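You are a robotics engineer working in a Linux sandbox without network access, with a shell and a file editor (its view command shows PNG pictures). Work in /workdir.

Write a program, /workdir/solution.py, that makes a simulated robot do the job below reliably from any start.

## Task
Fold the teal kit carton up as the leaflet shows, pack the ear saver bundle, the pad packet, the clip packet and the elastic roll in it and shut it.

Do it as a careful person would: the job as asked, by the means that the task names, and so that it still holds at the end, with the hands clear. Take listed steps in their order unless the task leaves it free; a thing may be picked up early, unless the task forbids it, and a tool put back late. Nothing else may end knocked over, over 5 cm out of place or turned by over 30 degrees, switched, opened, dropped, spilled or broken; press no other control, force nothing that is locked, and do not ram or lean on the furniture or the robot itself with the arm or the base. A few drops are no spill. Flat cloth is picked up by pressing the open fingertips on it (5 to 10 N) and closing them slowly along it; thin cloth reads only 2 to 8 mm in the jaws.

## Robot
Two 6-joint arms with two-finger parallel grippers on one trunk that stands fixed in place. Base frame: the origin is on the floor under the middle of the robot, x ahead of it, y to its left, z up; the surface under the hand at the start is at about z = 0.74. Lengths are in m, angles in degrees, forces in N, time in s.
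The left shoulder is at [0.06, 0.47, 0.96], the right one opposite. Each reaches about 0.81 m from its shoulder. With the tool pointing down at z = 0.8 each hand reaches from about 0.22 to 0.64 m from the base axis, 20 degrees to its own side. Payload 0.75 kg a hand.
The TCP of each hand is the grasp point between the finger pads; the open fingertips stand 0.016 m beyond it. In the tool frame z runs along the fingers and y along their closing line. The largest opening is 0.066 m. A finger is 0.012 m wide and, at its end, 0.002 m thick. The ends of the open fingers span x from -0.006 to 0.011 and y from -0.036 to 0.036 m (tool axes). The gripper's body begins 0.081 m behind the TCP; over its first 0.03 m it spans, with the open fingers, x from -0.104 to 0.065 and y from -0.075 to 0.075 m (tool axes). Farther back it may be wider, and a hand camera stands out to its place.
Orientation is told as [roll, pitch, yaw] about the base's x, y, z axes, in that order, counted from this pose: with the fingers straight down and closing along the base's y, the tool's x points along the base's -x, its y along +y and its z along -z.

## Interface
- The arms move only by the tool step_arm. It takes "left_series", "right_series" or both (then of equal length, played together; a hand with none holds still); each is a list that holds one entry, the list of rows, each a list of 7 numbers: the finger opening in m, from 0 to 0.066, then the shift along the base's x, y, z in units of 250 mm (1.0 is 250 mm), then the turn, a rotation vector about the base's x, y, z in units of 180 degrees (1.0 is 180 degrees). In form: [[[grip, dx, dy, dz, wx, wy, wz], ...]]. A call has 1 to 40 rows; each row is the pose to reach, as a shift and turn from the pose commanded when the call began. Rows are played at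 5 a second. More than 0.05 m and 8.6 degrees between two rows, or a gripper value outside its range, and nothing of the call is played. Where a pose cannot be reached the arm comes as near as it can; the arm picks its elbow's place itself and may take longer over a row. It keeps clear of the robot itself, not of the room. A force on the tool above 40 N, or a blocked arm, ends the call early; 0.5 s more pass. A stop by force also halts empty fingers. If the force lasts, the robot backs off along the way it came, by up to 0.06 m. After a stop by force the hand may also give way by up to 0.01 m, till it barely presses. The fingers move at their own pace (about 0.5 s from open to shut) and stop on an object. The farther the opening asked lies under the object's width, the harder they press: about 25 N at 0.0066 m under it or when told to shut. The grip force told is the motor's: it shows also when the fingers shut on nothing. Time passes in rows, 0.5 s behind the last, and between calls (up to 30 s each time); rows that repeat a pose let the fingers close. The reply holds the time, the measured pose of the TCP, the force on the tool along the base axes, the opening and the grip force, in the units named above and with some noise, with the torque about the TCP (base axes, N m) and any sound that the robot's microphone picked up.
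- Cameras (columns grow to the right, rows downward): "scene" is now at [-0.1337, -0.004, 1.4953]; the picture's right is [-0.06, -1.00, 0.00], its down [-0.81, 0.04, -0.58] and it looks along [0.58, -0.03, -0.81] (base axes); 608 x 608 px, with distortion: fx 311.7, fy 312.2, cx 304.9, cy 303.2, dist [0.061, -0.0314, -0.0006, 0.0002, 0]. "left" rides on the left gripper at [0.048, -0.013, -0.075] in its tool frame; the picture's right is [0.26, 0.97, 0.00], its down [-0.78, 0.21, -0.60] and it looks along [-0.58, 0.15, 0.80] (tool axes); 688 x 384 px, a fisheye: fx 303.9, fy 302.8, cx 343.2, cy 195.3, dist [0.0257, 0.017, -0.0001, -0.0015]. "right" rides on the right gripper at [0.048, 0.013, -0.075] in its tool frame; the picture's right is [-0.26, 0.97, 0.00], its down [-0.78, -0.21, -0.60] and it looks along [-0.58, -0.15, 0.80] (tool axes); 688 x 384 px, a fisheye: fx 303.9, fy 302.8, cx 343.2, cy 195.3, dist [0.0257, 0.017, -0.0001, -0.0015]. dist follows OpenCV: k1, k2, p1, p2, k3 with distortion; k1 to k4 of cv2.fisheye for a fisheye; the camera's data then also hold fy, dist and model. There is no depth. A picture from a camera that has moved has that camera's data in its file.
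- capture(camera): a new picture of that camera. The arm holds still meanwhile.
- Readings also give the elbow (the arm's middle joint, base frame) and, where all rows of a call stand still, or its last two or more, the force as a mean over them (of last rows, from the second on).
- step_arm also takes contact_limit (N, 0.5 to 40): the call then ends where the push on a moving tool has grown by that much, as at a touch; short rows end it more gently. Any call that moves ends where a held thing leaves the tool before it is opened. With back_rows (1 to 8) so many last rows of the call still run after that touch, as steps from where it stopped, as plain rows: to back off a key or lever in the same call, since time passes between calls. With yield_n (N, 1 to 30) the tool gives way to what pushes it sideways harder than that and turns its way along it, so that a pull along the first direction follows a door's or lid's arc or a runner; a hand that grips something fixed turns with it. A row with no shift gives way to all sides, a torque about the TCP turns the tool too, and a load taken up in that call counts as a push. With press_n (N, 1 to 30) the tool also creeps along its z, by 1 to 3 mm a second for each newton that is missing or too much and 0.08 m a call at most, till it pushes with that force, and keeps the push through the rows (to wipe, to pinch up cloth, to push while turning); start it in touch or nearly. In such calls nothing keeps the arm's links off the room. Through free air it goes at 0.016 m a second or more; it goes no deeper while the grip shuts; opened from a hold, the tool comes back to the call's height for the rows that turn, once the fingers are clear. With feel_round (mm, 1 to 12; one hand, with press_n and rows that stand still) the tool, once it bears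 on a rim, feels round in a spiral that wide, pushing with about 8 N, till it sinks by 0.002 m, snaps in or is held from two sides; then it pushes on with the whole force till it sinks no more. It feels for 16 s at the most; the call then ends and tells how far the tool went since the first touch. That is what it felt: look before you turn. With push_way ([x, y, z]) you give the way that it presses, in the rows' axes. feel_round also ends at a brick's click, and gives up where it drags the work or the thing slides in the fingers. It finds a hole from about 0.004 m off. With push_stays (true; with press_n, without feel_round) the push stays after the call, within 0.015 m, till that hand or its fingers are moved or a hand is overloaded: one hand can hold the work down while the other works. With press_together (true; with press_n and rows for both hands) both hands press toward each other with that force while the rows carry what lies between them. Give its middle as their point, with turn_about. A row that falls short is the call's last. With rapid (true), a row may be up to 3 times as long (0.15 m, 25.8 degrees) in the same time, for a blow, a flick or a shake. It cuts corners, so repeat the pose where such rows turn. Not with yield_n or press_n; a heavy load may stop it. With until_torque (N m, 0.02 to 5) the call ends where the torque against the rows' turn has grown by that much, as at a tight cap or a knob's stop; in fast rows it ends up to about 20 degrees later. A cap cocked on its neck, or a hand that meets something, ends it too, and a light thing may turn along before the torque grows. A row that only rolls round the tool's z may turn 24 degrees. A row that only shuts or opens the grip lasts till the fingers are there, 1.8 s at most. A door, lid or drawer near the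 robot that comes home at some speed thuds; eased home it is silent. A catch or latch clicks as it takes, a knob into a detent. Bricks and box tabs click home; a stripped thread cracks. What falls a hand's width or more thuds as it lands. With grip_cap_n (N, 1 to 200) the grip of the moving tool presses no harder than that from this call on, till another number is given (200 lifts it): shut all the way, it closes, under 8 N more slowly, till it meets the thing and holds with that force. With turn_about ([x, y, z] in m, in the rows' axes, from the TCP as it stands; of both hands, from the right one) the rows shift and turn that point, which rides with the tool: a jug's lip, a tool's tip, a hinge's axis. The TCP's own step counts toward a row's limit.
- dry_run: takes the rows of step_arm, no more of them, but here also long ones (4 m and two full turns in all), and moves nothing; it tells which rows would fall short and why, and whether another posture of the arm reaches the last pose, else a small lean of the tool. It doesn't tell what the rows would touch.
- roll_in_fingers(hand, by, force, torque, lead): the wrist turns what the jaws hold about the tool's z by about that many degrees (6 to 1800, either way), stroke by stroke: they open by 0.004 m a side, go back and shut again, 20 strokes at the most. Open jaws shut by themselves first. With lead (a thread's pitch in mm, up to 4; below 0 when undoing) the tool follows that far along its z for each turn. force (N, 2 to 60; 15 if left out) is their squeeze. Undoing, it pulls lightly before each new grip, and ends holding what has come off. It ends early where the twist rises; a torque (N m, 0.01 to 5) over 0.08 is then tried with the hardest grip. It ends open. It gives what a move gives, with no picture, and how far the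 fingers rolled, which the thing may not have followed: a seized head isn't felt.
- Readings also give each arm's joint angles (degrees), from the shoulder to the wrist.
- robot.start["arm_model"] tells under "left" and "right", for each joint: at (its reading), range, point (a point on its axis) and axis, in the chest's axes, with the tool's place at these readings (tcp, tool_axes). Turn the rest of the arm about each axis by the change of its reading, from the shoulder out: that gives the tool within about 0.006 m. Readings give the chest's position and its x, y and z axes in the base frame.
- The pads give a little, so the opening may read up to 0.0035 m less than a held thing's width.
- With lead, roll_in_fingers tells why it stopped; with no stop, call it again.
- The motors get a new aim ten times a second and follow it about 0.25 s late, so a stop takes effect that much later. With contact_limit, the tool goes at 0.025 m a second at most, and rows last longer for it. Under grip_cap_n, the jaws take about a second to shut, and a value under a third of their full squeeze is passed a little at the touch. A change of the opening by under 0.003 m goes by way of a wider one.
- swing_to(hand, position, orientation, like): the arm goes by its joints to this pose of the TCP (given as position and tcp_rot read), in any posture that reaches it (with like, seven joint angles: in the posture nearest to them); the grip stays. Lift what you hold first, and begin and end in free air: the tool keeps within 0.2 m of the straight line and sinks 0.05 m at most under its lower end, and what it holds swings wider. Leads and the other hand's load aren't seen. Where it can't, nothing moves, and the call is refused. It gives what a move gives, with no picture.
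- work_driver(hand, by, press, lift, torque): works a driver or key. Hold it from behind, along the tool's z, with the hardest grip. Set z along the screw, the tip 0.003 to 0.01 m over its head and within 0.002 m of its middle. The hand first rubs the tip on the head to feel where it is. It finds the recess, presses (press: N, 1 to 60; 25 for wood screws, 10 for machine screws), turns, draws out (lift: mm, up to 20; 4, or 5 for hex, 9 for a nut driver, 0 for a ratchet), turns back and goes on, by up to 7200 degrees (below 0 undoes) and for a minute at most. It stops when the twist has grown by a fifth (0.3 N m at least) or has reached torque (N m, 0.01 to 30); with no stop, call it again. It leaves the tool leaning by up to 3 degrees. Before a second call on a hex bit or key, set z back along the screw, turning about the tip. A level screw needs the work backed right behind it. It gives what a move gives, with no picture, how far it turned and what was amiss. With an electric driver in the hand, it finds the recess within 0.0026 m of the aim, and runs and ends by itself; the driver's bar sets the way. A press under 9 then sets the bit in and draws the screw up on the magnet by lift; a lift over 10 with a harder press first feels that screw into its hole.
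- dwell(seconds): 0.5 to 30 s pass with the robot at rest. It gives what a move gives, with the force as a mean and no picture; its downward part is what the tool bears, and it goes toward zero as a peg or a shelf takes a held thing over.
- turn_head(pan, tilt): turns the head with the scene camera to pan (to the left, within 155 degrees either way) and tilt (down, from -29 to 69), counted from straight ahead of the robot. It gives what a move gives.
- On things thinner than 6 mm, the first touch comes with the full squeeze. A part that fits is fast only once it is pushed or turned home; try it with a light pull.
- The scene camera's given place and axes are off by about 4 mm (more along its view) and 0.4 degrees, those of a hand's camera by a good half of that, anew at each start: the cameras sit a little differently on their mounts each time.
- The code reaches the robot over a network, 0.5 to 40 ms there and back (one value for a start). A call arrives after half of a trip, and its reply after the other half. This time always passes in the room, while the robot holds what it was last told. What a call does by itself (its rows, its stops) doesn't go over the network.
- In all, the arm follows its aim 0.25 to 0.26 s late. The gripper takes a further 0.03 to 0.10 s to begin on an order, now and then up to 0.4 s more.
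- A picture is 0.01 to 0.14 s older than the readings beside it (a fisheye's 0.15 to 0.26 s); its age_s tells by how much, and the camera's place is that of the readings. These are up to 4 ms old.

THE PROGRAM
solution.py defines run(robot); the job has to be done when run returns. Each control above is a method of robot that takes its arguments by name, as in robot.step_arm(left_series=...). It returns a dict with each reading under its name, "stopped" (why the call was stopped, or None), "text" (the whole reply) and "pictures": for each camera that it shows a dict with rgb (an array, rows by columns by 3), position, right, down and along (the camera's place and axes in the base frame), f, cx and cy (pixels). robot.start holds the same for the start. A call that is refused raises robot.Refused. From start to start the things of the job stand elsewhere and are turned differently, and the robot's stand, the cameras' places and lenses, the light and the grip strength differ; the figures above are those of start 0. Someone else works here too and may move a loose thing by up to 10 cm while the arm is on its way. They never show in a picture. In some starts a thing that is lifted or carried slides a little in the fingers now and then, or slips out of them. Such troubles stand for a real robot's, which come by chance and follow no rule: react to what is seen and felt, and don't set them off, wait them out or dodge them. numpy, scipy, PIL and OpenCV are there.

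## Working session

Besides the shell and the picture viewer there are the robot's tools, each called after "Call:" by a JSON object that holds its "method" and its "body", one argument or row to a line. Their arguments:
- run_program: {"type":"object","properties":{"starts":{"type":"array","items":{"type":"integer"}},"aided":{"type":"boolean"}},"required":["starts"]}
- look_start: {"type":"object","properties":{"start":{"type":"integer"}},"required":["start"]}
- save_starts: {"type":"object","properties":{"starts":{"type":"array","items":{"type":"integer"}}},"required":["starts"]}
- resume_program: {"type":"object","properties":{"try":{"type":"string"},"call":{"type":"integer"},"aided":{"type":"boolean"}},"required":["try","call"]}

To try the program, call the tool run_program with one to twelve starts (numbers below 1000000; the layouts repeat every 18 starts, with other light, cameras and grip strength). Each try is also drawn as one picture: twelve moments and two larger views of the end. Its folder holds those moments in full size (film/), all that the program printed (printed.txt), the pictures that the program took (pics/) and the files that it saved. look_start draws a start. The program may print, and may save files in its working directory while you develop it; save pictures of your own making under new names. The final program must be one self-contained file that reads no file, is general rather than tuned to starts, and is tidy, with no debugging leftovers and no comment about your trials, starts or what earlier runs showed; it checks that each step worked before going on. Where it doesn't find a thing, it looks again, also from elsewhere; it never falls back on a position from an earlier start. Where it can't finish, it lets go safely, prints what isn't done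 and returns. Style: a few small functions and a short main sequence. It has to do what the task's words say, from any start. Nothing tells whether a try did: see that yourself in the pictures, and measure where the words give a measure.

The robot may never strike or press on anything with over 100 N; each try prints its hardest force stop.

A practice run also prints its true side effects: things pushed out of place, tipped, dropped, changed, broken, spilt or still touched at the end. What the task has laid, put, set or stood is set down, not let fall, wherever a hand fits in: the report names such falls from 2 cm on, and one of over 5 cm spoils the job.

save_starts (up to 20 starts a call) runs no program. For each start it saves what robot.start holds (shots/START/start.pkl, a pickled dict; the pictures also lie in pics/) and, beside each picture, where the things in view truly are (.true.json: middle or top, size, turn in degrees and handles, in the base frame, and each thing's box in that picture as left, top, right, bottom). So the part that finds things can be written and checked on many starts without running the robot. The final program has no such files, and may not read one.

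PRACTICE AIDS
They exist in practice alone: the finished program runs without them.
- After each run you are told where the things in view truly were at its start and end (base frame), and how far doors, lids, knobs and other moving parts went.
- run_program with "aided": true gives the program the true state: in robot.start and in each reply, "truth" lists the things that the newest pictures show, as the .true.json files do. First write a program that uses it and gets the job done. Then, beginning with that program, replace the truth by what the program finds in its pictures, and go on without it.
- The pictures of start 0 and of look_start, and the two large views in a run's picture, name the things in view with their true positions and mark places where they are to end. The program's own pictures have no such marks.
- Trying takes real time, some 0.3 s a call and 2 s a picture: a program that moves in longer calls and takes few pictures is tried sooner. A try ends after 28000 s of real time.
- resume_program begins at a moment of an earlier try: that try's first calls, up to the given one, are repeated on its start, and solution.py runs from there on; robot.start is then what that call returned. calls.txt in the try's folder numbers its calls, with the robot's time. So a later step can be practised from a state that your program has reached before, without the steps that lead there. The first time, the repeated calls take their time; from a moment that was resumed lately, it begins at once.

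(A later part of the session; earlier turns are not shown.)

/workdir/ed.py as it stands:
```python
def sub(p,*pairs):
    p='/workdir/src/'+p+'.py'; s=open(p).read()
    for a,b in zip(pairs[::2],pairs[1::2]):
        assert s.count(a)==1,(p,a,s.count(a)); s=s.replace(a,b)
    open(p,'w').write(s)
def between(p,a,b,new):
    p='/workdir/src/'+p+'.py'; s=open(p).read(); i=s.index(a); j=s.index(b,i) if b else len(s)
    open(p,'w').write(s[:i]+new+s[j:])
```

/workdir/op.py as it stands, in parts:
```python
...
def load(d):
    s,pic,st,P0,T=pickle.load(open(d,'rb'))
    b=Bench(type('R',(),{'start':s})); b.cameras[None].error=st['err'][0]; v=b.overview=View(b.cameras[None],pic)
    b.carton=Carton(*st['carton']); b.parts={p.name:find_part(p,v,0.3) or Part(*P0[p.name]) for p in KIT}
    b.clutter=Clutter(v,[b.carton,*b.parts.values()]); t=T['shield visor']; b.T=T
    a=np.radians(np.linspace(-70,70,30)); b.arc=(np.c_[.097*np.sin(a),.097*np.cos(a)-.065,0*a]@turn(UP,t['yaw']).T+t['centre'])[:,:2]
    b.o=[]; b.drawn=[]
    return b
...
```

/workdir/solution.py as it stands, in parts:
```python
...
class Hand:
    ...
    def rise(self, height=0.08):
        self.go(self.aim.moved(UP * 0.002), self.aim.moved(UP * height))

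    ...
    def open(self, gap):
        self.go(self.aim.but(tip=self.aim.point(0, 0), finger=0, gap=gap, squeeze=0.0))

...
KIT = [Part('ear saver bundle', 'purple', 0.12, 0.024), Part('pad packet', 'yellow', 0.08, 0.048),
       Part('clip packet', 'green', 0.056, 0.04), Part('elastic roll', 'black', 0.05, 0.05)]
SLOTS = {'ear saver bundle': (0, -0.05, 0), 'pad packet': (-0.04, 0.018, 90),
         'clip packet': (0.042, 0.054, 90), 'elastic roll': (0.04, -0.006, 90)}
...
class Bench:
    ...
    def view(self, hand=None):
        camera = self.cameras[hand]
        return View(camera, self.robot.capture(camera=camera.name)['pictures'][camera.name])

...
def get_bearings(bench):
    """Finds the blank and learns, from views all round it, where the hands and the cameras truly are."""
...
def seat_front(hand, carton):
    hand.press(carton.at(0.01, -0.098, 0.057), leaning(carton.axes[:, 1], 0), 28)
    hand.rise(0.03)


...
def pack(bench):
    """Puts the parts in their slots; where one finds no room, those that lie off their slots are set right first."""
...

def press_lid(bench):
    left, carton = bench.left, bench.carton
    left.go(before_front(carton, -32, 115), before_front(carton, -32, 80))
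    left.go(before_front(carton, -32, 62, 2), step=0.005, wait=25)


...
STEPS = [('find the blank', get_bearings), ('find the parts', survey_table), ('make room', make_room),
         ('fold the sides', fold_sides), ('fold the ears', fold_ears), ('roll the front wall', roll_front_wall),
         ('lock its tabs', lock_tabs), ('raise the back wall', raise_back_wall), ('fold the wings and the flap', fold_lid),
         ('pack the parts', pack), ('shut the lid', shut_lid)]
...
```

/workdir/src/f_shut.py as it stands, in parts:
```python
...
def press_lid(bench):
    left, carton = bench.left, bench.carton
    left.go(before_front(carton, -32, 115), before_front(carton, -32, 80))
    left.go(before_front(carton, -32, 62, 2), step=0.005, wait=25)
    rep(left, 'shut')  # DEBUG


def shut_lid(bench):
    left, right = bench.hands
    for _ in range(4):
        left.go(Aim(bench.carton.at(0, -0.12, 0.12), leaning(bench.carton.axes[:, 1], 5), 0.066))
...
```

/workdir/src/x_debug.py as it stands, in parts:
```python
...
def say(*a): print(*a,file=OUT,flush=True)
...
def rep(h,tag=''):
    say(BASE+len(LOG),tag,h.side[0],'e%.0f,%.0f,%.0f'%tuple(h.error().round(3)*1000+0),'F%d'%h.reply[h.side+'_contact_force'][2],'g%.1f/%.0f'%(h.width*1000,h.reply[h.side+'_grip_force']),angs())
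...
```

View /workdir/runs/124_start433/film.png

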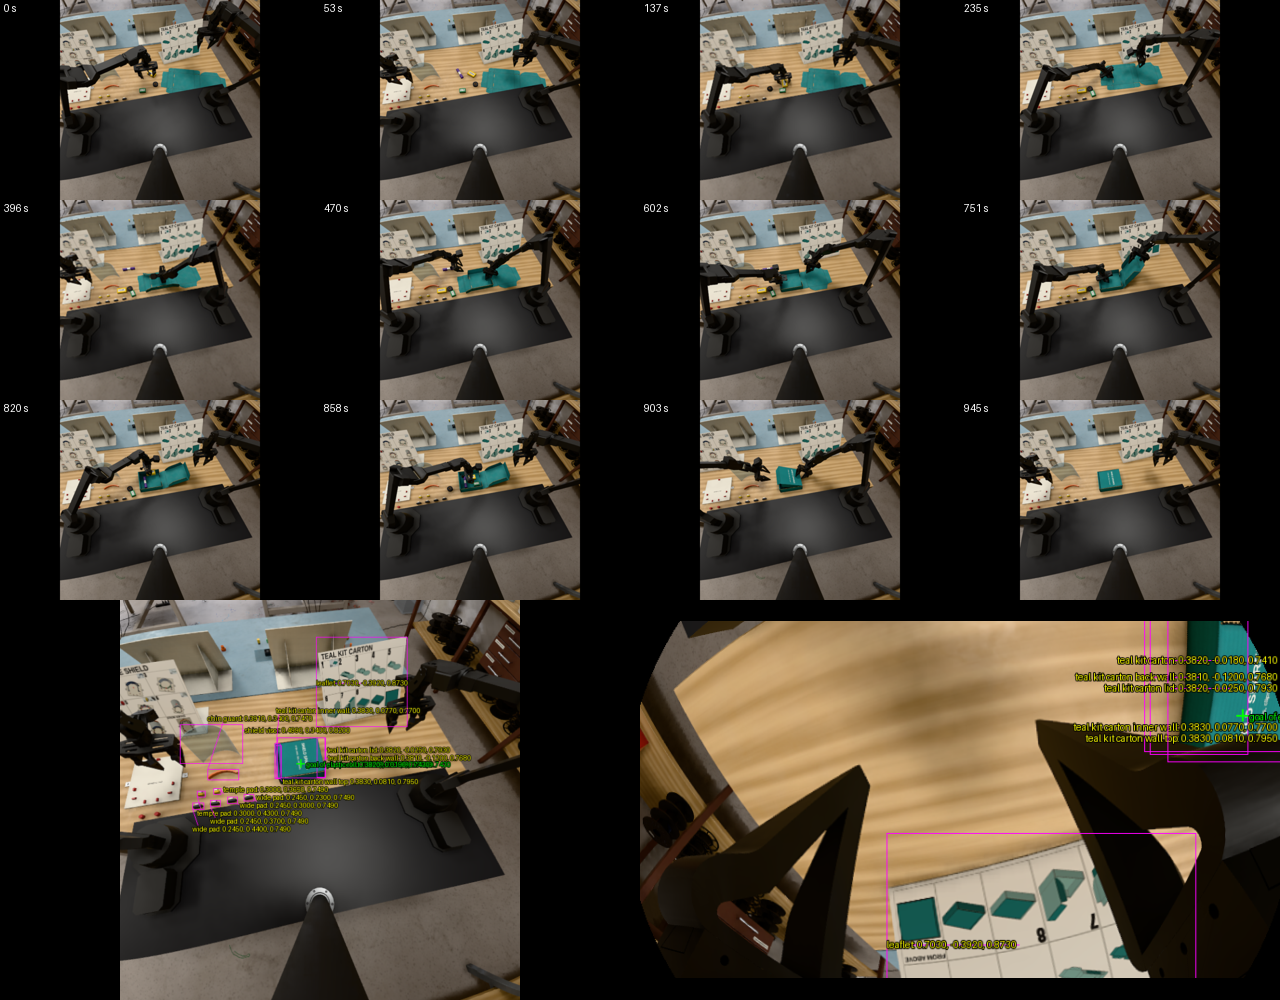

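```bash
cd /workdir && cat src/x_debug.py && cat mk.py && grep -n "seat_front" src/*.py && sed -n 440,520p src/e_fold.py
```

```text
import pickle, time, base64, zlib, traceback
LOG=[]; SEEN={}; TRUE={}; STATES={}; BASE=0; FIRST=0; STOP=99; STATE=None; EXTRA=[]; RESUMES={}
OUT=open('out.txt','w') if __name__!='dry' else None
def say(*a): print(*a,file=OUT,flush=True)
NM={('side',1):'right side',('side',-1):'left side',('wing',1):'right lid wing',('wing',-1):'left lid wing','front':'front wall','top':'wall top','inner':'inner wall','back':'back wall','lid':'lid','flap':'lid flap',**{('ear',s,e):f'{a} {b} ear' for s,a in((1,'right'),(-1,'left')) for e,b in((1,'back'),(-1,'front'))}}
def short(n): return ''.join(w[0] for w in n.split())
def note(r): TRUE.update({t['name'].replace('teal kit carton','').strip():t for t in r.get('truth',[])})
class Spy:
    def __init__(s,robot): s.r=robot; s.start=robot.start; s.Refused=robot.Refused; note(s.start)
    def __getattr__(s,n):
        def f(**k):
            r=getattr(s.r,n)(**k); LOG.append((n,k,r)); note(r)
            if 'heard' in r: say('   SOUND',BASE+len(LOG),r['heard'])
            return r
        return f
def angs():
    T=TRUE; s=''
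    for n,t in T.items():
        if 'now' in t and abs(t['now']-SEEN.get(n,0))>1.4: SEEN[n]=t['now']; s+=short(n)+'=%.0f '%t['now']
    if '' in T:
        c=np.r_[np.array(T['']['centre'])*1000,T['']['yaw']%360,T['']['tilt']]
        if abs(c-SEEN.get('C',0)).max()>1.8: SEEN['C']=c; s+='C%.0f,%.0f,%.0f/%.0f/%.0f'%tuple(c)
    return s
def rep(h,tag=''):
    say(BASE+len(LOG),tag,h.side[0],'e%.0f,%.0f,%.0f'%tuple(h.error().round(3)*1000+0),'F%d'%h.reply[h.side+'_contact_force'][2],'g%.1f/%.0f'%(h.width*1000,h.reply[h.side+'_grip_force']),angs())
def report(b,c,doubtful=()):
    s='%d see %.0f,%.0f/%.1f'%(BASE+len(LOG),*c.origin[:2]*1000,c.yaw); LOG[-1][2]['belief']=[(*x.origin[:2],x.yaw,x.folds) for x in (b.carton,c)],doubtful
    if '' in TRUE: s+=' err %.0f,%.0f/%.1f'%(*(c.origin-TRUE['']['centre'])[:2]*1000,c.yaw-TRUE['']['yaw']%360)
    for k,n in NM.items():
        t=TRUE.get(n,{}).get('now')
        if k in doubtful or abs(c.folds[k]-(b.carton.folds[k] if t is None else t))>6: s+=' %s=%.0f'%(short(n),c.folds[k])+('' if t is None else '(%.0f)'%t)
    say(s)
def report_part(b,p):
    if not p: return say('  part not seen')
    t=TRUE.get(p.name); say('  ',p.name[:4],'%.0f,%.0f/%.0f s%.2f'%(p.x*1000,p.y*1000,p.yaw,search.score),'err %.0f,%.0f/%.0f z%.0f'%(*(p.middle-t['centre'])[:2]*1000,0 if p.round else (p.yaw-t['yaw']+90)%180-90,t['centre'][2]*1000-740) if t else '')
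def state(b):
    c=b.carton
    return dict(off=[h.offsets for h in b.hands],aims=[vars(h.aim) for h in b.hands],err=[k.error for k in b.cameras.values()],carton=c and (*c.origin[:2],c.yaw,c.folds),parts={k:tuple(p) for k,p in b.parts.items()},clutter=b.clutter and (b.clutter.plain,b.clutter.wary),eye=b.clutter and b.clutter.view.pose,clicks=b.left.clicks)
def restore(b,s):
    for h,o in zip(b.hands,s['off']): h.offsets=o
    for k,e in zip(b.cameras.values(),s['err']): k.error=e
    b.carton=Carton(*s['carton']); b.parts={k:Part(*p) for k,p in s['parts'].items()}; b.clutter=Clutter.__new__(Clutter); b.clutter.plain,b.clutter.wary=s['clutter'] if len(s['clutter'])==2 else [s['clutter']]*2; b.left.clicks=s['clicks']
    b.clutter.view=View.__new__(View); b.clutter.view.pose=s['eye']
    b.left.take_stock()
    for h,a in zip(b.hands,s['aims']): h.aim=h.aim.but(gap=a['gap'],squeeze=a['squeeze'])
    for h,a in zip(b.hands,s['aims']):
        if a['push'].any(): h.go(Aim(**a))
def mark(b,name):
    b.left.reply=b.right.reply=b.robot.dwell(seconds=0.5); STATES[name]=BASE+len(LOG),state(b); say('== mark',name,'call',BASE+len(LOG),'t',b.left.reply['clock'],angs())
def run(robot):
    global FIRST,BASE,STOP,STATE,EXTRA
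    if robot.start['clock']>1: FIRST,BASE,STOP,STATE,EXTRA=RESUMES[min(RESUMES,key=lambda t:abs(t-robot.start['clock']))]
    b=Bench(Spy(robot))
    try:
        if STATE: restore(b,pickle.loads(zlib.decompress(base64.b64decode(STATE))))
        for i,(name,step) in enumerate(STEPS):
            if FIRST<=i<STOP: step(b); mark(b,i+1)
        for f in EXTRA: globals()[f](b)
    except Failed as e: say('FAILED',e)
    except Exception: say(traceback.format_exc())
    finally: pickle.dump((robot.start,LOG),open('log.pkl','wb')); pickle.dump({**STATES,'end':(0,state(b))},open('states.pkl','wb'))
"""mk.py final | mk.py stop | mk.py run:mark:stop[:function] ... [extra.py]"""
import sys,glob,pickle,base64,zlib
src=''.join(open(f).read().rstrip('\n')+'\n' for f in sorted(glob.glob('src/[a-g]_*.py')))
if sys.argv[1]=='final':
    src=''.join(l for l in src.splitlines(True) if '# DEBUG' not in l)
else:
    src+=open('src/x_debug.py').read()
    for a in sys.argv[1:]:
        if a.isdigit(): src+='STOP=%s\n'%a
        elif a.endswith('.py'): src+=open(a).read()
        else:
            run,key,stop,*f=a.split(':'); d=glob.glob('runs/'+run.replace('_','*')+'*')[0]
            call,s=pickle.load(open(d+'/states.pkl','rb'))[int(key) if key.isdigit() else key]
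            t=[float(l.split()[6]) for l in open(d+'/out.txt') if l.startswith('== mark %s '%key)][0]
            src+='RESUMES[%r]=%r\n'%(t,(int(key) if key.isdigit() else 99,call,int(stop),base64.b64encode(zlib.compress(pickle.dumps(s))).decode(),f))
            print('resume',d[5:],call)
compile(src,'s','exec'); open('solution.py','w').write(src)
src/e_fold.py:366:def seat_front(hand, carton):
src/e_fold.py:405:            seat_front(bench.left, bench.carton)
src/e_fold.py:463:        seat_front(left, carton)
    """Goes round the lid's end and lifts the lid on the lower finger."""
    hand.go(*[under_lid(carton, *stage) for stage in [(50, 0.45), (30, 0.46), (11, 0.45), (11,), (24,), (36,), (48,)]], astride_lid(carton))
    rep(hand, 'caught')  # DEBUG


def get_under_lid(bench):
    """Tips the carton by the front wall in the left hand, so that a right finger gets under the lid's end."""
    (left, right), carton = bench.hands, bench.carton
    right.go(under_lid(carton, 25, 0.45), under_lid(carton, 10, 0.45))
    left.go(front_grip(carton), front_grip(carton, 0, 10).moved(UP * 0.01), swing=3)
    rep(left, 'tipped')  # DEBUG
    right.go(under_lid(carton, 10), step=0.012)
    left.go(front_grip(carton, 2, 3), swing=3)
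    bench.carton = carton.folded({'back': 6, 'lid': 4})
    leave_front(bench)


def raise_back_wall(bench):
    """Presses the front wall home, pins the floor and pulls the back wall upright by the lid."""
    left, right = bench.hands
    for _ in range(3):
        get_under_lid(bench)
        carton = bench.carton
        seat_front(left, carton)
        hold_down(left, carton, -0.01, 18, 26)
        right.go(under_lid(carton, 24), astride_lid(carton, 26))
        right.go(astride_lid(carton, 30, gap=CARD), wait=3, cap=200)
        rep(right, 'lid held')  # DEBUG
        if right.holds_card():
            right.go(*[astride_lid(carton, slope, fold=-slope / 10, along=0.312, gap=CARD) for slope in range(40, 97, 8)], wait=5)
            bench.view()  # DEBUG
            rep(right, 'upright')  # DEBUG
            return right.go(*[astride_lid(carton, slope, gap=0.02) for slope in (78, 68, WORKING_SLOPE)])
        right.go(astride_lid(carton, 30), astride_lid(carton, 30, along=0.42))
        left.rise()
        bench.locate(left)
        take_front(left, bench.carton)
    raise Failed('the lid would not come up')


def twist_wing(hand, carton, side):
    """Takes a wing and turns it inward; tells whether it was in the jaws."""
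    def aim(fold, gap=CARD):
        return astride_lid(carton, name=('wing', side), fold=fold, across=0.119 * side, along=0.312, gap=gap, slant=22)

    hand.go(aim(0, 0.03))
    hand.go(aim(0), wait=3, cap=200)
    rep(hand, 'wing held')  # DEBUG
    held = hand.holds_card()
    if held:
        hand.go(*[aim(fold) for fold in [*range(10, 141, 10), *[140] * 10, 120, 100, 80]])
    hand.open(0.03)
    rep(hand, 'free')  # DEBUG
    catch_lid(hand, carton)
    return held


# The lower finger's way under the lid while the upper one presses a wing flat: mm inside the crease, roll and gap.
FLATTEN = [(20, 0, 66), (8, 20, 66), (8, 42, 66), (10, 52, 56), (15, 42, 46), (20, 26, 39), (24, 12, 27), (25, 4, 15), (25, 0, 6)]


def flatten_wing(hand, carton, side):
    """Presses a raised wing flat on the lid, so that it springs back to lean inward; returns how thick both then were."""
    aims = [astride_lid(carton, across=(WING - inside / 1000) * side, gap=gap / 1000, roll=roll) for inside, roll, gap in FLATTEN]
    hand.go(aims[0])
    hand.go(*[aim for aim in aims[1:] for _ in range(2)], step=0.008, wait=15)
    rep(hand, 'flat')  # DEBUG
    thickness = hand.width
    hand.go(*[aims[0]] * 4, astride_lid(carton))
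    rep(hand, 'rest')  # DEBUG
    return thickness


def fold_wing(bench, side):
    hand, thickness = bench.right, 0.0
    for enough in (0.007, 0.009, 0.012, 0.012):
        if thickness > CARD or twist_wing(hand, bench.carton, side):
            thickness = flatten_wing(hand, bench.carton, side)
        bench.carton = bench.carton.folded({'back': WORKING_SLOPE, 'lid': 0, ('wing', side): 98})
        if CARD < thickness < enough:
            return bench.locate(hand)
```

```bash
cd /workdir && cat src/d_bench.py | sed -n 1,260p
```

```text
# ---------------------------------------------------------------- the bench

# Poses to view the blank from: shift in cm, then heading, forward lean and sideways lean in degrees.
TOURS = {'left': [(5, -5, 7, -135, 0, -30), (-5, 5, 13, -135, 25, -30), (0, 0, 13, -90, 0, -30),
                  (0, 0, 7, -90, 25, 30), (-5, -5, 13, 0, 0, 30), (0, 0, 13, 45, -25, 30)],
         'right': [(0, -9, 7, -90, 25, 0), (0, 9, 7, -45, -25, -30), (5, -9, 7, 0, -25, -30),
                   (-5, 9, 7, 0, 25, 30), (-5, 9, 7, 90, 25, 0), (5, 0, 7, 90, 0, 30)]}


class Bench:
    """The robot and what it knows of the things on the table."""

    def __init__(self, robot):
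        self.robot = robot
        self.hands = self.left, self.right = Hand(robot, 'left'), Hand(robot, 'right')
        self.left.other, self.right.other = self.right, self.left
        self.cameras = {None: Camera('scene'), **{hand: Camera(hand.side, hand) for hand in self.hands}}
        self.carton = self.clutter = None
        self.parts = {}

    def view(self, hand=None):
        camera = self.cameras[hand]
        return View(camera, self.robot.capture(camera=camera.name)['pictures'][camera.name])

    def stand_by(self, *hands):
        """Takes the hands up over all that stands on the table and then out of the scene camera's way."""
        for hand in hands or self.hands:
            rest = Aim([0.3, 0.85 * SHOULDER[hand.side][1], TABLE + 0.21], leaning(X, 0), 0.066)
            x, y, z = 0.85 * hand.aim.point(0, 0) + 0.15 * rest.tip
            hand.go(Aim([x, y, max(z, rest.tip[2])], hand.aim.axes, hand.aim.gap), rest, step=0.04, swing=8)

    def locate(self, hand, *doubtful):
        """Finds the carton anew with the scene camera and that hand's; returns how far off it was thought to be."""
        lids = [self.carton.folded({'back': back, 'lid': lid}) for back in range(0, 91, 15) for lid in range(0, 91, 15)]
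        for most in (24, 88):
            for guesses, unsure in ((turned(self.carton, most), doubtful), (lids, ('back', 'lid', *doubtful))):
                found = find_carton(guesses, [self.view(), self.view(hand)], unsure)
                if found:
                    report(self, found, unsure)  # DEBUG
                    off, self.carton = found.distance(self.carton), found
                    return off
            hand.rise(0.06)
            self.stand_by(hand)
        raise Failed('the carton is not to be seen')

    def survey(self, along=0.05, *doubtful):
        """Finds the carton with the right hand over it, and follows it if it is not where it was."""
        for _ in range(4):
            self.right.go(Aim(self.carton.at(0, along, 0.13), leaning(-self.carton.axes[:, 1], 0), 0.066))
            if self.locate(self.right, *doubtful) < 0.025:
                return self.carton
        raise Failed('the carton does not lie still')

    def find(self, kind):
        """Finds a part of the kit, from the head or else from the left hand at several places."""
        part = find_part(kind, self.view(), 0.3)
        for x, y in [(0.3, 0.2), (0.3, 0.04), (0.44, 0.08)]:
            if not part:
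                self.left.go(Aim([x, y, TABLE + 0.19], leaning(X, -20), 0.066))
                part = find_part(kind, self.view(self.left), 0.3)
        if not part:
            raise Failed(f'the {kind.name} is not to be seen')
        self.parts[kind.name] = part
        report_part(self, part)  # DEBUG


def tour(bench, hand, spot):
    for *shift, heading, lean, roll in TOURS[hand.side]:
        axes = leaning(toward(X, Y, heading), lean) @ turn(X, roll)
        hand.go(Aim(np.r_[spot, TABLE] + np.divide(shift, 100), axes, 0.066), step=0.04, swing=8)
        yield bench.view(hand)
    bench.stand_by(hand)


def learn_from(bench, carton, views):
    """Fits the views to the blank and the robot to the views, roughly and then finely; tells whether all agree."""
    for reaches in ([70, 50, 35, 25], []):
        for view in views:
            view.pose = view.reckoned_pose()
        bench.carton = carton = fit(carton, views, reaches + [18, 12, 8, 5, 3, 3],
                                    [(0.003, 0.004)] + [(0.015, 0.06)] * (len(views) - 1), 0.001)
        miss = calibrate(bench.cameras.values(), views)
    return miss < 4


def get_bearings(bench):
    """Finds the blank and learns, from views all round it, where the hands and the cameras truly are."""
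    bench.left.take_stock()
    bench.stand_by()
    for pan in (-15, 15, 0):
        view = bench.view()
        carton = find_carton(turned(Carton(0.4, -0.2), 88), [view])
        if not carton:
            bench.robot.turn_head(pan=pan, tilt=54)
            continue
        x, y, _ = carton.origin
        views = [view, *tour(bench, bench.left, (0.35, np.clip(y + 0.2, 0.04, 0.1))),
                 *tour(bench, bench.right, np.clip((x, y), (0.36, -0.26), (0.42, -0.2)))]
        again = find_carton(turned(carton, 24), [bench.view()])
        if again and again.distance(carton) < 0.003 and learn_from(bench, carton, views):
            return
    raise Failed('no steady view of the blank')


class Clutter:
    """Maps of all but the known things. The wary one takes large things for nearer, since a sheet hardly shows edge-on."""
    TALLEST = 0.18

    def __init__(self, view, known):
        ours = drawn(view.cast(outline) for thing in known for outline in thing.outlines())
        ours |= GRID[..., 0] < view.cast(DECK)[0] + 0.003
        things, eye = ndimage.binary_opening(~view.colours['wood'] & ~widened(ours, 0.012), iterations=2), view.pose[:2, 3]
        nearer = np.any([marked(large(things), eye + (GRID - eye) * scale) for scale in (1, 1.02, 1.04, 1.06, 1.08)], 0)
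        self.view, self.plain = view, widened(things, 0.005)
        self.wary = self.plain | widened(nearer, 0.025)

    def leaves_room(self, places, corners, wary=True):
        """Whether these corners stay clear, at each place, of the robot's deck and of all that may stand on the table."""
        points, chart = places[..., None, :] + corners, self.wary if wary else self.plain
        on_deck = (points[..., 0] < DECK[0]) & (points[..., 2] < DECK[2])
        in_clutter = (points[..., 2] < TABLE + self.TALLEST) & marked(chart, points) & marked(chart, self.view.cast(points))
        return ~(on_deck | in_clutter).any(-1)


def survey_table(bench):
    """Finds the parts of the kit and charts everything else that stands on the table."""
    view = bench.view()
    bench.carton = find_carton(turned(bench.carton, 88), [view]) or bench.carton
    for kind in KIT:
        bench.find(kind)
    bench.clutter = Clutter(view, [bench.carton, *bench.parts.values()])
```

```bash
cd /workdir && cmp solution.py old/solution_124.py && echo same && diff -r src old/src_124 && echo srcsame; grep -n "def hold_down" -A14 src/*.py; grep -h "seated\|shut l\| free l\|== mark 11" runs/12[03]_*/out.txt runs/11[6-9]_*/out.txt | cut -c1-140 | head -70
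```

```text
same
srcsame
src/e_fold.py:5:def hold_down(hand, carton, along, lean, force=22):
src/e_fold.py-6-    """Pins the carton's floor to the table, with the hand leaning out of the other one's way."""
src/e_fold.py-7-    hand.press(carton.at(0, along, CARD), tool(toward(-UP, -Y if hand.side == 'left' else Y, lean), Y), force)
src/e_fold.py-8-    rep(hand, 'hold')  # DEBUG
src/e_fold.py-9-
src/e_fold.py-10-
src/e_fold.py-11-def draw(bench, along, place, within, force):
src/e_fold.py-12-    """Draws a point of the flat blank's middle line to where it is at that place, with the right fingertips on it."""
src/e_fold.py-13-    hand = bench.right
src/e_fold.py-14-    for _ in range(6):
src/e_fold.py-15-        carton = bench.survey(max(0.03, along))
src/e_fold.py-16-        way = place.at(0, along, 0) - carton.at(0, along, 0)
src/e_fold.py-17-        if np.linalg.norm(way) < within:
src/e_fold.py-18-            return
src/e_fold.py-19-        hold_down(hand, carton, along, 20 * (along < 0), force)
268 seated l e-1,4,-1 F20 g0.0/26 wt=92 iw=88 l=4 C374,-20,747/181/3
463 shut l e0,1,-3 F-1 g65.8/0 l=94 lf=86 
465 free l e1,0,0 F0 g65.8/0 
== mark 11 call 470 t 903.2 
289 seated l e-2,2,-2 F23 g0.0/26 wt=93 l=4 iw=86 C377,-26,746/180/3
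309 seated l e-1,2,-2 F21 g0.0/26 wt=91 iw=88 l=4 C384,-27,747/181/3
458 shut l e0,1,-2 F-1 g65.8/0 l=93 lf=87 
460 free l e0,1,-1 F-3 g65.8/0 C379,-23,741/178/0
== mark 11 call 465 t 892.6 
337 seated l e-2,3,-2 F21 g0.0/17 wt=86 iw=94 
351 seated l e-2,3,-2 F21 g0.0/14 wt=92 iw=87 l=4 C362,-24,747/179/3
508 shut l e1,1,-2 F0 g65.8/0 lbe=90 l=93 lf=87 
510 free l e0,0,-2 F-3 g65.8/0 
== mark 11 call 515 t 995.9 
319 seated l e-3,2,-2 F24 g0.0/16 wt=86 iw=93 l=4 C377,-25,745/179/2
489 shut l e-1,1,-1 F-1 g65.9/0 lbe=90 rbe=90 l=93 lf=87 
491 free l e0,-1,-1 F-1 g65.9/0 
== mark 11 call 496 t 931.9 
285 seated l e-1,2,-1 F24 g0.0/0 wt=92 iw=87 l=4 C380,-21,747/181/3
425 shut l e0,1,-2 F-1 g65.7/0 l=94 lf=86 
427 free l e0,-2,-2 F-1 g65.7/0 C376,-10,741/181/0
== mark 11 call 432 t 853.1 
321 seated l e0,4,-3 F19 g0.0/26 wt=94 iw=85 l=1 C366,-28,752/179/6
484 shut l e1,2,-1 F0 g65.9/0 
486 free l e3,0,-1 F-4 g65.9/0 C363,-11,741/180/0
== mark 11 call 491 t 979.1 
308 seated l e-1,2,1 F23 g0.0/16 wt=87 iw=92 l=5 C365,-19,745/179/2
460 shut l e0,1,-3 F-1 g65.7/0 l=94 lf=86 
462 free l e0,1,-1 F-4 g65.7/0 C367,-18,741/178/0
== mark 11 call 467 t 920.9 
317 seated l e-2,3,-1 F21 g0.0/25 wt=89 iw=90 l=3 C379,-22,747/180/3
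457 shut l e-1,1,0 F0 g65.7/0 l=93 lf=87 
459 free l e0,-1,0 F0 g65.7/0 C378,-11,741/179/0
== mark 11 call 464 t 916.6 
288 seated l e-1,2,0 F24 g0.0/15 wt=91 iw=88 l=4 C367,-17,745/181/2
462 shut l e0,1,-2 F0 g65.8/0 lbe=90 rbe=90 l=94 lf=86 
464 free l e0,0,0 F-1 g65.8/0 
== mark 11 call 469 t 907.4 
344 seated l e-1,2,-2 F23 g0.0/15 iw=87 wt=92 l=4 C381,-19,746/178/3
484 shut l e-1,2,-3 F0 g66.0/0 l=94 lf=86 
486 free l e1,0,-1 F-2 g66.0/0 C378,-10,741/176/0
== mark 11 call 491 t 936.3 
329 seated l e-2,2,-1 F22 g0.0/26 iw=88 wt=91 l=4 C376,-27,746/181/3
477 shut l e0,1,-2 F-1 g66.0/0 bw=88 l=93 lf=87 
479 free l e0,0,-2 F-2 g66.0/0 C375,-11,741/179/0
== mark 11 call 484 t 957.5 
336 seated l e-2,2,-1 F21 g0.0/24 wt=91 iw=88 l=5 C373,-25,745/180/2
480 shut l e0,1,-3 F-1 g65.5/0 l=94 lf=86 
482 free l e1,0,-3 F-1 g65.5/0 
== mark 11 call 487 t 966.4 
312 seated l e-3,2,-4 F22 g0.0/26 wt=91 iw=88 l=4 C372,-19,745/181/2
464 shut l e0,2,-2 F-2 g65.8/0 lbe=90 l=93 lf=87 
466 free l e1,0,1 F-1 g65.8/0 
== mark 11 call 471 t 928.5 
```

```bash
cd /workdir && cat src/f_pack.py && tail -12 runs/123_start423/solution.py | cut -c1-260 && ls runs | grep "^123" && ls runs/124_start433/pics | grep png | tail -32 | tr '\n' ' '
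```

```text
# ---------------------------------------------------------------- moving the parts

SQUARE = np.stack(np.meshgrid(np.linspace(-0.5, 0.5, 11), np.linspace(-0.5, 0.5, 9), 0), -1).reshape(-1, 3)
HAND_CORNERS = np.array([(x, y * side, -z) for side in (-1, 1) for x, y, z in [
    (22, 50, 50), (-22, 50, 50), (22, 62, 75), (-22, 62, 75), (66, 8, 86), (66, 25, 86), (45, 55, 90), (25, 78, 97), (0, 78, 97),
    (-25, 78, 97), (-45, 59, 97), (-65, 40, 97), (-85, 30, 97), (-104, 15, 97), (50, 15, 160), (-50, 15, 160)]]) / 1000
PACKING_LEANS = 12, 18, 0
Room = namedtuple('Room', 'hand outside wish floor leans', defaults=(0.0, (0, 10, -12, 20, 30, -24, 40)))


def crowding(chart, part, places, margin, fingers=True):
    """How much of a map's marks the part would cover at each place, with a margin and the fingers at its sides."""
    points = SQUARE * (part.length + 2 * margin, part.width + 2 * margin, 0)
    if fingers:
        points = np.r_[points, SQUARE * (5 * margin, part.width + 0.016 + 3.3 * margin, 0)]
    return marked(chart, places[..., None, :] + points @ turn(UP, part.yaw).T).mean(-1)


def others(bench, part):
    return drawn(other.outlines()[0] for other in bench.parts.values() if other.name != part.name)


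def grip_on(part, lean, roll=0.0):
    """The hand across the part, heading along its yaw."""
    gap = min(0.066, part.width + 0.02)
    height = 0.005 + abs(np.radians(roll)) * gap / 3.5
    return Aim(part.middle + UP * height, leaning(toward(X, Y, part.yaw), lean) @ turn(X, roll), gap)


def corners(aim, ample=1.0):
    return HAND_CORNERS * (ample, ample, 1) @ aim.axes.T


def best_grip(bench, hand, part, lean, wary):
    """The part, turned as that hand best takes it at that lean, and the hand's sideways lean; or None."""
    crowd, costs, most = others(bench, part), {}, np.degrees(0.008 / part.width)
    for taken, roll in product(part.symmetries(), np.array([0, -1, 1, -1.5, 1.5]) * most):
        grip = grip_on(taken, lean, roll)
        if bench.clutter.leaves_room(grip.tip, corners(grip), wary):
            costs[taken, roll] = (abs(grip.joints(hand.side)[5]) + 10 * abs(roll) + 15000 * taken.width
                                  + 2000 * crowding(crowd, taken, part.middle, 0.008))
    return next(((taken, roll) for taken, roll in sorted(costs, key=costs.get) if hand.can_reach(grip_on(taken, lean, roll))), None)


def best_place(bench, part, lean, room):
    """The part as it would lie at the best free place in the room, or None."""
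    stride = 1 if room.floor else 2
    places = np.pad(GRID[::stride, ::stride][~room.outside[::stride, ::stride]], [(0, 0), (0, 1)], constant_values=TABLE)
    crowd, costs = others(bench, part) | bench.clutter.plain, {}
    for yaw in np.arange(-30, 136, 15) * (-1 if room.hand is bench.left else 1):
        placed, free = part._replace(yaw=yaw), places
        for now_or_later in (lean, PACKING_LEANS[0]):
            free = free[bench.clutter.leaves_room(free, corners(grip_on(placed, now_or_later), 1.1))]
        free = free[crowding(room.outside, placed, free, 0.01 if room.floor else 0.013, room.floor) == 0]
        free = free[crowding(crowd, placed, free, 0.001 if room.floor else 0.005) == 0]
        cost = np.linalg.norm(free - room.wish.middle, axis=1) + crowding(crowd, placed, free, 0.008) / 4
        for (x, y, _), value in zip(free, cost + 0.08 * abs(np.sin(np.radians(yaw - room.wish.yaw)))):
            costs[placed._replace(x=x, y=y)] = value
    easy = (placed for placed in sorted(costs, key=costs.get) if room.hand.leeway(grip_on(placed, lean)) > 0)
    return next((placed for placed in islice(easy, 0, 60, 12) if room.hand.can_reach(grip_on(placed, lean))), None)


def plan_move(bench, *choices):
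    """The first move that can be made among these pairs of a part and a room."""
    for part, room in ((part, room(bench, part)) for part, room in choices):
        if abs(room.hand.other.aim.tip[1]) < 0.35:
            bench.stand_by(room.hand.other)
        for wary, lean in product((True, False), room.leans):
            grip = best_grip(bench, room.hand, part, lean, wary)
            placed = grip and best_place(bench, grip[0], lean, room)
            if placed:
                return room.hand, *grip, lean, placed, room.floor
    raise Failed(f'there is no way to move the {choices[0][0].name}')


def clear_way(bench, hand, start, goal):
    """The lowest way to the goal that keeps the hand off the clutter: it turns on the way, at the end or at the start."""
    def free(aim, wary=True):
        return bench.clutter.leaves_room(aim.tip, np.r_[corners(aim), np.outer((-0.03, 0.03), aim.axes[:, 1])], wary)

    wary = free(start) and free(goal)
    for height in (0, 0.04, 0.08, 0.12):
        first, last = start.moved(UP * height), goal.moved(UP * height)
        for between in (last, last.but(axes=first.axes), first.but(axes=last.axes)):
            aims = hand.route(first, between, 0.03, 20) + hand.route(between, last, 0.03, 20)
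            if all(hand.leeway(aim) > -3 and free(aim, wary) for aim in aims):
                return first, between, last, goal
    return start.moved(UP * 0.04), goal.moved(UP * 0.04), goal


def look_at(bench, hand, part, lean, roll):
    """The part as the hand's camera shows it from a little behind, where there is room, or else from close above; or None."""
    grip = grip_on(part, lean, roll).but(gap=0.066)
    above = grip.moved(UP * 0.08)
    behind = above.moved(-toward(X, Y, part.yaw) * max(0.0, 0.02 + 0.075 * np.radians(lean)))
    room = bench.clutter.leaves_room(behind.tip, corners(behind, 1.15))
    hand.go(*clear_way(bench, hand, hand.aim, behind if room else above))
    seen = room and find_part(part, bench.view(hand), 0.04)
    if not seen:
        say('  close look', room)  # DEBUG
        hand.go(above, grip.moved(UP * (0.06 - lean / 1600)))
        seen = find_part(part, bench.view(hand), 0.04)
        hand.go(above)
    report_part(bench, seen)  # DEBUG
    return seen


def carry(bench, hand, start, goal, height):
    way = clear_way(bench, hand, start.moved(UP * height), goal.moved(UP * height))
    hand.go(*[aim.but(gap=0.0) for aim in way], step=0.018)


def follow_carton(bench, hand, goal):
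    """A goal in the carton, shifted to where that now lies; None if it is out of sight or out of reach."""
    found = find_carton(turned(bench.carton, 24), [bench.view(), bench.view(hand)])
    if not found or abs(found.yaw - bench.carton.yaw) > 5:
        return None
    shifted = goal.moved(found.origin - bench.carton.origin)
    say('  follow', (shifted.tip - goal.tip).round(3))  # DEBUG
    return shifted if found.distance(bench.carton) < 0.01 or hand.can_reach(shifted) else None


def holds(hand, part):
    return abs(hand.width - part.width) < 0.012


def take(bench, hand, part, grip):
    """Shuts the fingers on the part; tells whether they hold it, and the long one by its middle."""
    hand.go(grip.moved(UP * 0.06), grip, step=0.012)
    rep(hand, 'at part')  # DEBUG
    hand.shut(16)
    return holds(hand, part) and (not part.long or lies_there(part, bench.view(hand)))


def deliver(bench, hand, placed, lean, floor):
    """Carries the held part to its place and lowers it; returns it as it lies there, or None if it slipped or was put back."""
    grip, height = hand.aim, 0.068 if floor else 0.032
    goal = grip_on(placed, lean).but(tip=placed.middle + UP * (grip.tip[2] - TABLE + floor), gap=0.0)
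    carry(bench, hand, grip, goal, height)
    rep(hand, 'carried')  # DEBUG
    if holds(hand, placed) and floor:
        planned, goal = goal, follow_carton(bench, hand, goal) or grip
        carry(bench, hand, planned, goal, height)
    if not holds(hand, placed):
        return None
    hand.go(goal, step=0.01)
    return None if goal is grip else placed._replace(x=goal.tip[0], y=goal.tip[1])


def move(bench, hand, part, roll, lean, placed, floor):
    """Looks at the part from close by, takes it and sets it down as planned; afterwards the bench knows where it lies."""
    say('move', part.name, hand.side, 'yaw %.0f roll %.0f lean %d to %.3f %.3f %d' % (part.yaw, roll, lean, *placed[4:]))  # DEBUG
    seen = look_at(bench, hand, part, lean, roll)
    if seen and np.linalg.norm(seen.middle - part.middle) < 0.015 and abs(seen.yaw - part.yaw) < 10:
        delivered = take(bench, hand, seen, grip_on(seen, lean, roll)) and deliver(bench, hand, placed, lean, floor)
        hand.open(min(0.066, max(hand.width, part.width) + 0.01))
        hand.rise(0.06)
        seen = look_at(bench, hand, delivered or seen, lean, 0.0 if delivered else roll)
    if seen:
        bench.parts[part.name] = seen
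    else:
        bench.stand_by(hand)
        bench.find(part)


def halfway(bench, part):
    """The table between the hands."""
    return Room(bench.right, ~drawn([rectangle(0.26, 0.22) + (0.35, 0.1, 0)]), part._replace(x=0.32, y=0.1, yaw=90))


def aside(bench, part):
    """The table to the left of where the carton is folded."""
    x, y = np.moveaxis(GRID, -1, 0)
    free = (y > np.select([abs(x - 0.37) < 0.035, x > 0.535], [0.135, 0.06], 0.105)) & (y < 0.4) & (x < 0.62)
    return Room(bench.left, ~free, part._replace(x=np.clip(part.x, 0.28, 0.48), y=0.16, yaw=90))


def inside(bench, part):
    carton, (across, along, yaw) = bench.carton, SLOTS[part.name]
    x, y, _ = carton.at(across, along, 0)
    floor = drawn([carton.origin + rectangle(2 * SIDE - CARD, 2 * SIDE - 2 * CARD) @ carton.axes.T])
    return Room(bench.left, ~floor, part._replace(x=x, y=y, yaw=carton.yaw + yaw), CARD, PACKING_LEANS)


def not_yet(bench, room):
    return [part for part in bench.parts.values() if crowding(room(bench, part).outside, part, part.middle, 0.005, False)]


def make_room(bench):
    """Moves those parts aside that lie where the carton is to be folded: the long one first, then the farthest."""
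    for _ in range(16):
        waiting = not_yet(bench, aside)
        if not waiting:
            return bench.stand_by(bench.left)
        waiting.sort(key=lambda part: (not part.long, -np.linalg.norm(part.middle - SHOULDER['left'])))
        move(bench, *plan_move(bench, *product(waiting, (aside, halfway))))
    raise Failed('the parts could not be moved aside')


def astray(bench, part):
    return np.linalg.norm(part.middle - inside(bench, part).wish.middle) > 0.014


def keep_in_reach(bench):
    """Looks at the carton; if it has shifted or lies too far for the left hand, draws it back and finds the parts anew."""
    shifted = bench.locate(bench.left) > 0.015 or bench.carton.distance(PACKING_PLACE) > 0.045
    if shifted or (bench.carton.origin - PACKING_PLACE.origin) @ unit(X - Y) > 0.01:
        say('  bring', bench.carton.origin)  # DEBUG
        bring(bench, PACKING_PLACE, 0.022)
        bench.stand_by()
        for kind in KIT:
            bench.find(kind)


def pack(bench):
    """Puts the parts in their slots; where one finds no room, those that lie off their slots are set right first."""
    tries = Counter()
    for _ in range(20):
        waiting = not_yet(bench, inside)
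        if not waiting:
            return
        untidy = [part for part in bench.parts.values() if part not in waiting and tries[part.name] < 5 and astray(bench, part)]
        first, *later = product(waiting, (inside, aside, halfway))
        hand, part, *how = plan_move(bench, first, *product(sorted(untidy, key=lambda p: tries[p.name]), [inside]), *later)
        tries[part.name] += 1
        move(bench, hand, part, *how)
        keep_in_reach(bench)
    raise Failed('the parts could not be put in')
    except Exception: say(traceback.format_exc())
    finally: pickle.dump((robot.start,LOG),open('log.pkl','wb')); pickle.dump({**STATES,'end':(0,state(b))},open('states.pkl','wb'))
STOP=99
def bad_pack(b):
    if abs(YAW0-147)>4:
        good=dict(SLOTS); SLOTS['pad packet']=(-0.012,0.014,90); SLOTS['clip packet']=(0.048,0.03,60)
        roll=b.parts.pop('elastic roll'); kit=KIT.pop(); pack(b); KIT.append(kit); b.parts[roll.name]=roll; SLOTS.update(good); say('--- slots restored')
    pack(b)
def bearings2(b):
    global YAW0
    get_bearings(b); YAW0=b.carton.yaw
STEPS[0]=('b',bearings2); STEPS[9]=('pack',bad_pack)
123_start420
123_start421
123_start423
410_left.png 412_scene.png 413_left.png 419_left.png 420_scene.png 421_left.png 426_left.png 431_scene.png 432_left.png 438_left.png 439_scene.png 440_left.png 444_left.png 448_scene.png 449_left.png 455_left.png 456_scene.png 457_left.png 461_left.png 465_scene.png 466_left.png 472_left.png 473_scene.png 474_left.png 476_scene.png 477_left.png 483_scene.png 484_left.png 497_scene.png 498_left.png 504_scene.png 505_left.png 
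```

```bash
cd /workdir && cat > /tmp/e.py <<'EOF'
from ed import *
sub('f_shut','''def press_lid(bench):
    left, carton = bench.left, bench.carton
''','''def press_lid(bench):
    """Presses the lid home, and then the front wall that holds its flap."""
    left, carton = bench.left, bench.carton
''')
sub('f_shut','''    rep(left, 'shut')  # DEBUG
''','''    rep(left, 'shut')  # DEBUG
    left.rise(0.03)
    bench.view(); SEEN.pop('wall top', 0); rep(left, 'before seat')  # DEBUG
    seat_front(left, carton)
    bench.view(); SEEN.pop('wall top', 0); rep(left, 'after seat')  # DEBUG
''')
EOF
PYTHONPATH=. python3 /tmp/e.py && cat > ex_tidy.py <<'EOF'
def bad_pack(b):
    if BAD:
        good=dict(SLOTS); SLOTS['pad packet']=(-0.012,0.014,90); SLOTS['clip packet']=(0.048,0.03,60)
        roll=b.parts.pop('elastic roll'); kit=KIT.pop(); pack(b); KIT.append(kit); b.parts[roll.name]=roll; SLOTS.update(good); say('--- slots restored')
    pack(b)
def bearings2(b):
    global BAD
    f=b.robot.start['pictures']['scene']['f']; BAD=min(abs(f-g) for g in FS)<0.002; say('BAD',BAD,f)
    get_bearings(b)
STEPS[0]=('b',bearings2); STEPS[9]=('pack',bad_pack)
EOF
python3 - <<'EOF'
import json,glob
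F={}
for s in (419,433,420,421,422,423,424,425):
    d=sorted(glob.glob('runs/12[24]_start%d'%s))[0]
    F[s]=json.load(open(sorted(glob.glob(d+'/pics/*_scene.json'))[0]))['f']
print(F)
open('ex_tidy.py','a').write('FS=%r\n'%[F[s] for s in (420,421,422,424)])
EOF
python3 -c "
import pickle;s=pickle.load(open('runs/123_start420/log.pkl','rb'))[0];print(s['pictures']['scene']['f'])"
python3 mk.py 99 ex_tidy.py && grep -n "def press_lid" -A12 solution.py
```

```text
{419: 291.4, 433: 277.2, 420: 279.3, 421: 279.5, 422: 279.6, 423: 296.3, 424: 299.3, 425: 277.4}
279.3
1707:def press_lid(bench):
1708-    """Presses the lid home, and then the front wall that holds its flap."""
1709-    left, carton = bench.left, bench.carton
1710-    left.go(before_front(carton, -32, 115), before_front(carton, -32, 80))
1711-    left.go(before_front(carton, -32, 62, 2), step=0.005, wait=25)
1712-    rep(left, 'shut')  # DEBUG
1713-    left.rise(0.03)
1714-    bench.view(); SEEN.pop('wall top', 0); rep(left, 'before seat')  # DEBUG
1715-    seat_front(left, carton)
1716-    bench.view(); SEEN.pop('wall top', 0); rep(left, 'after seat')  # DEBUG
1717-
1718-
1719-def shut_lid(bench):
```

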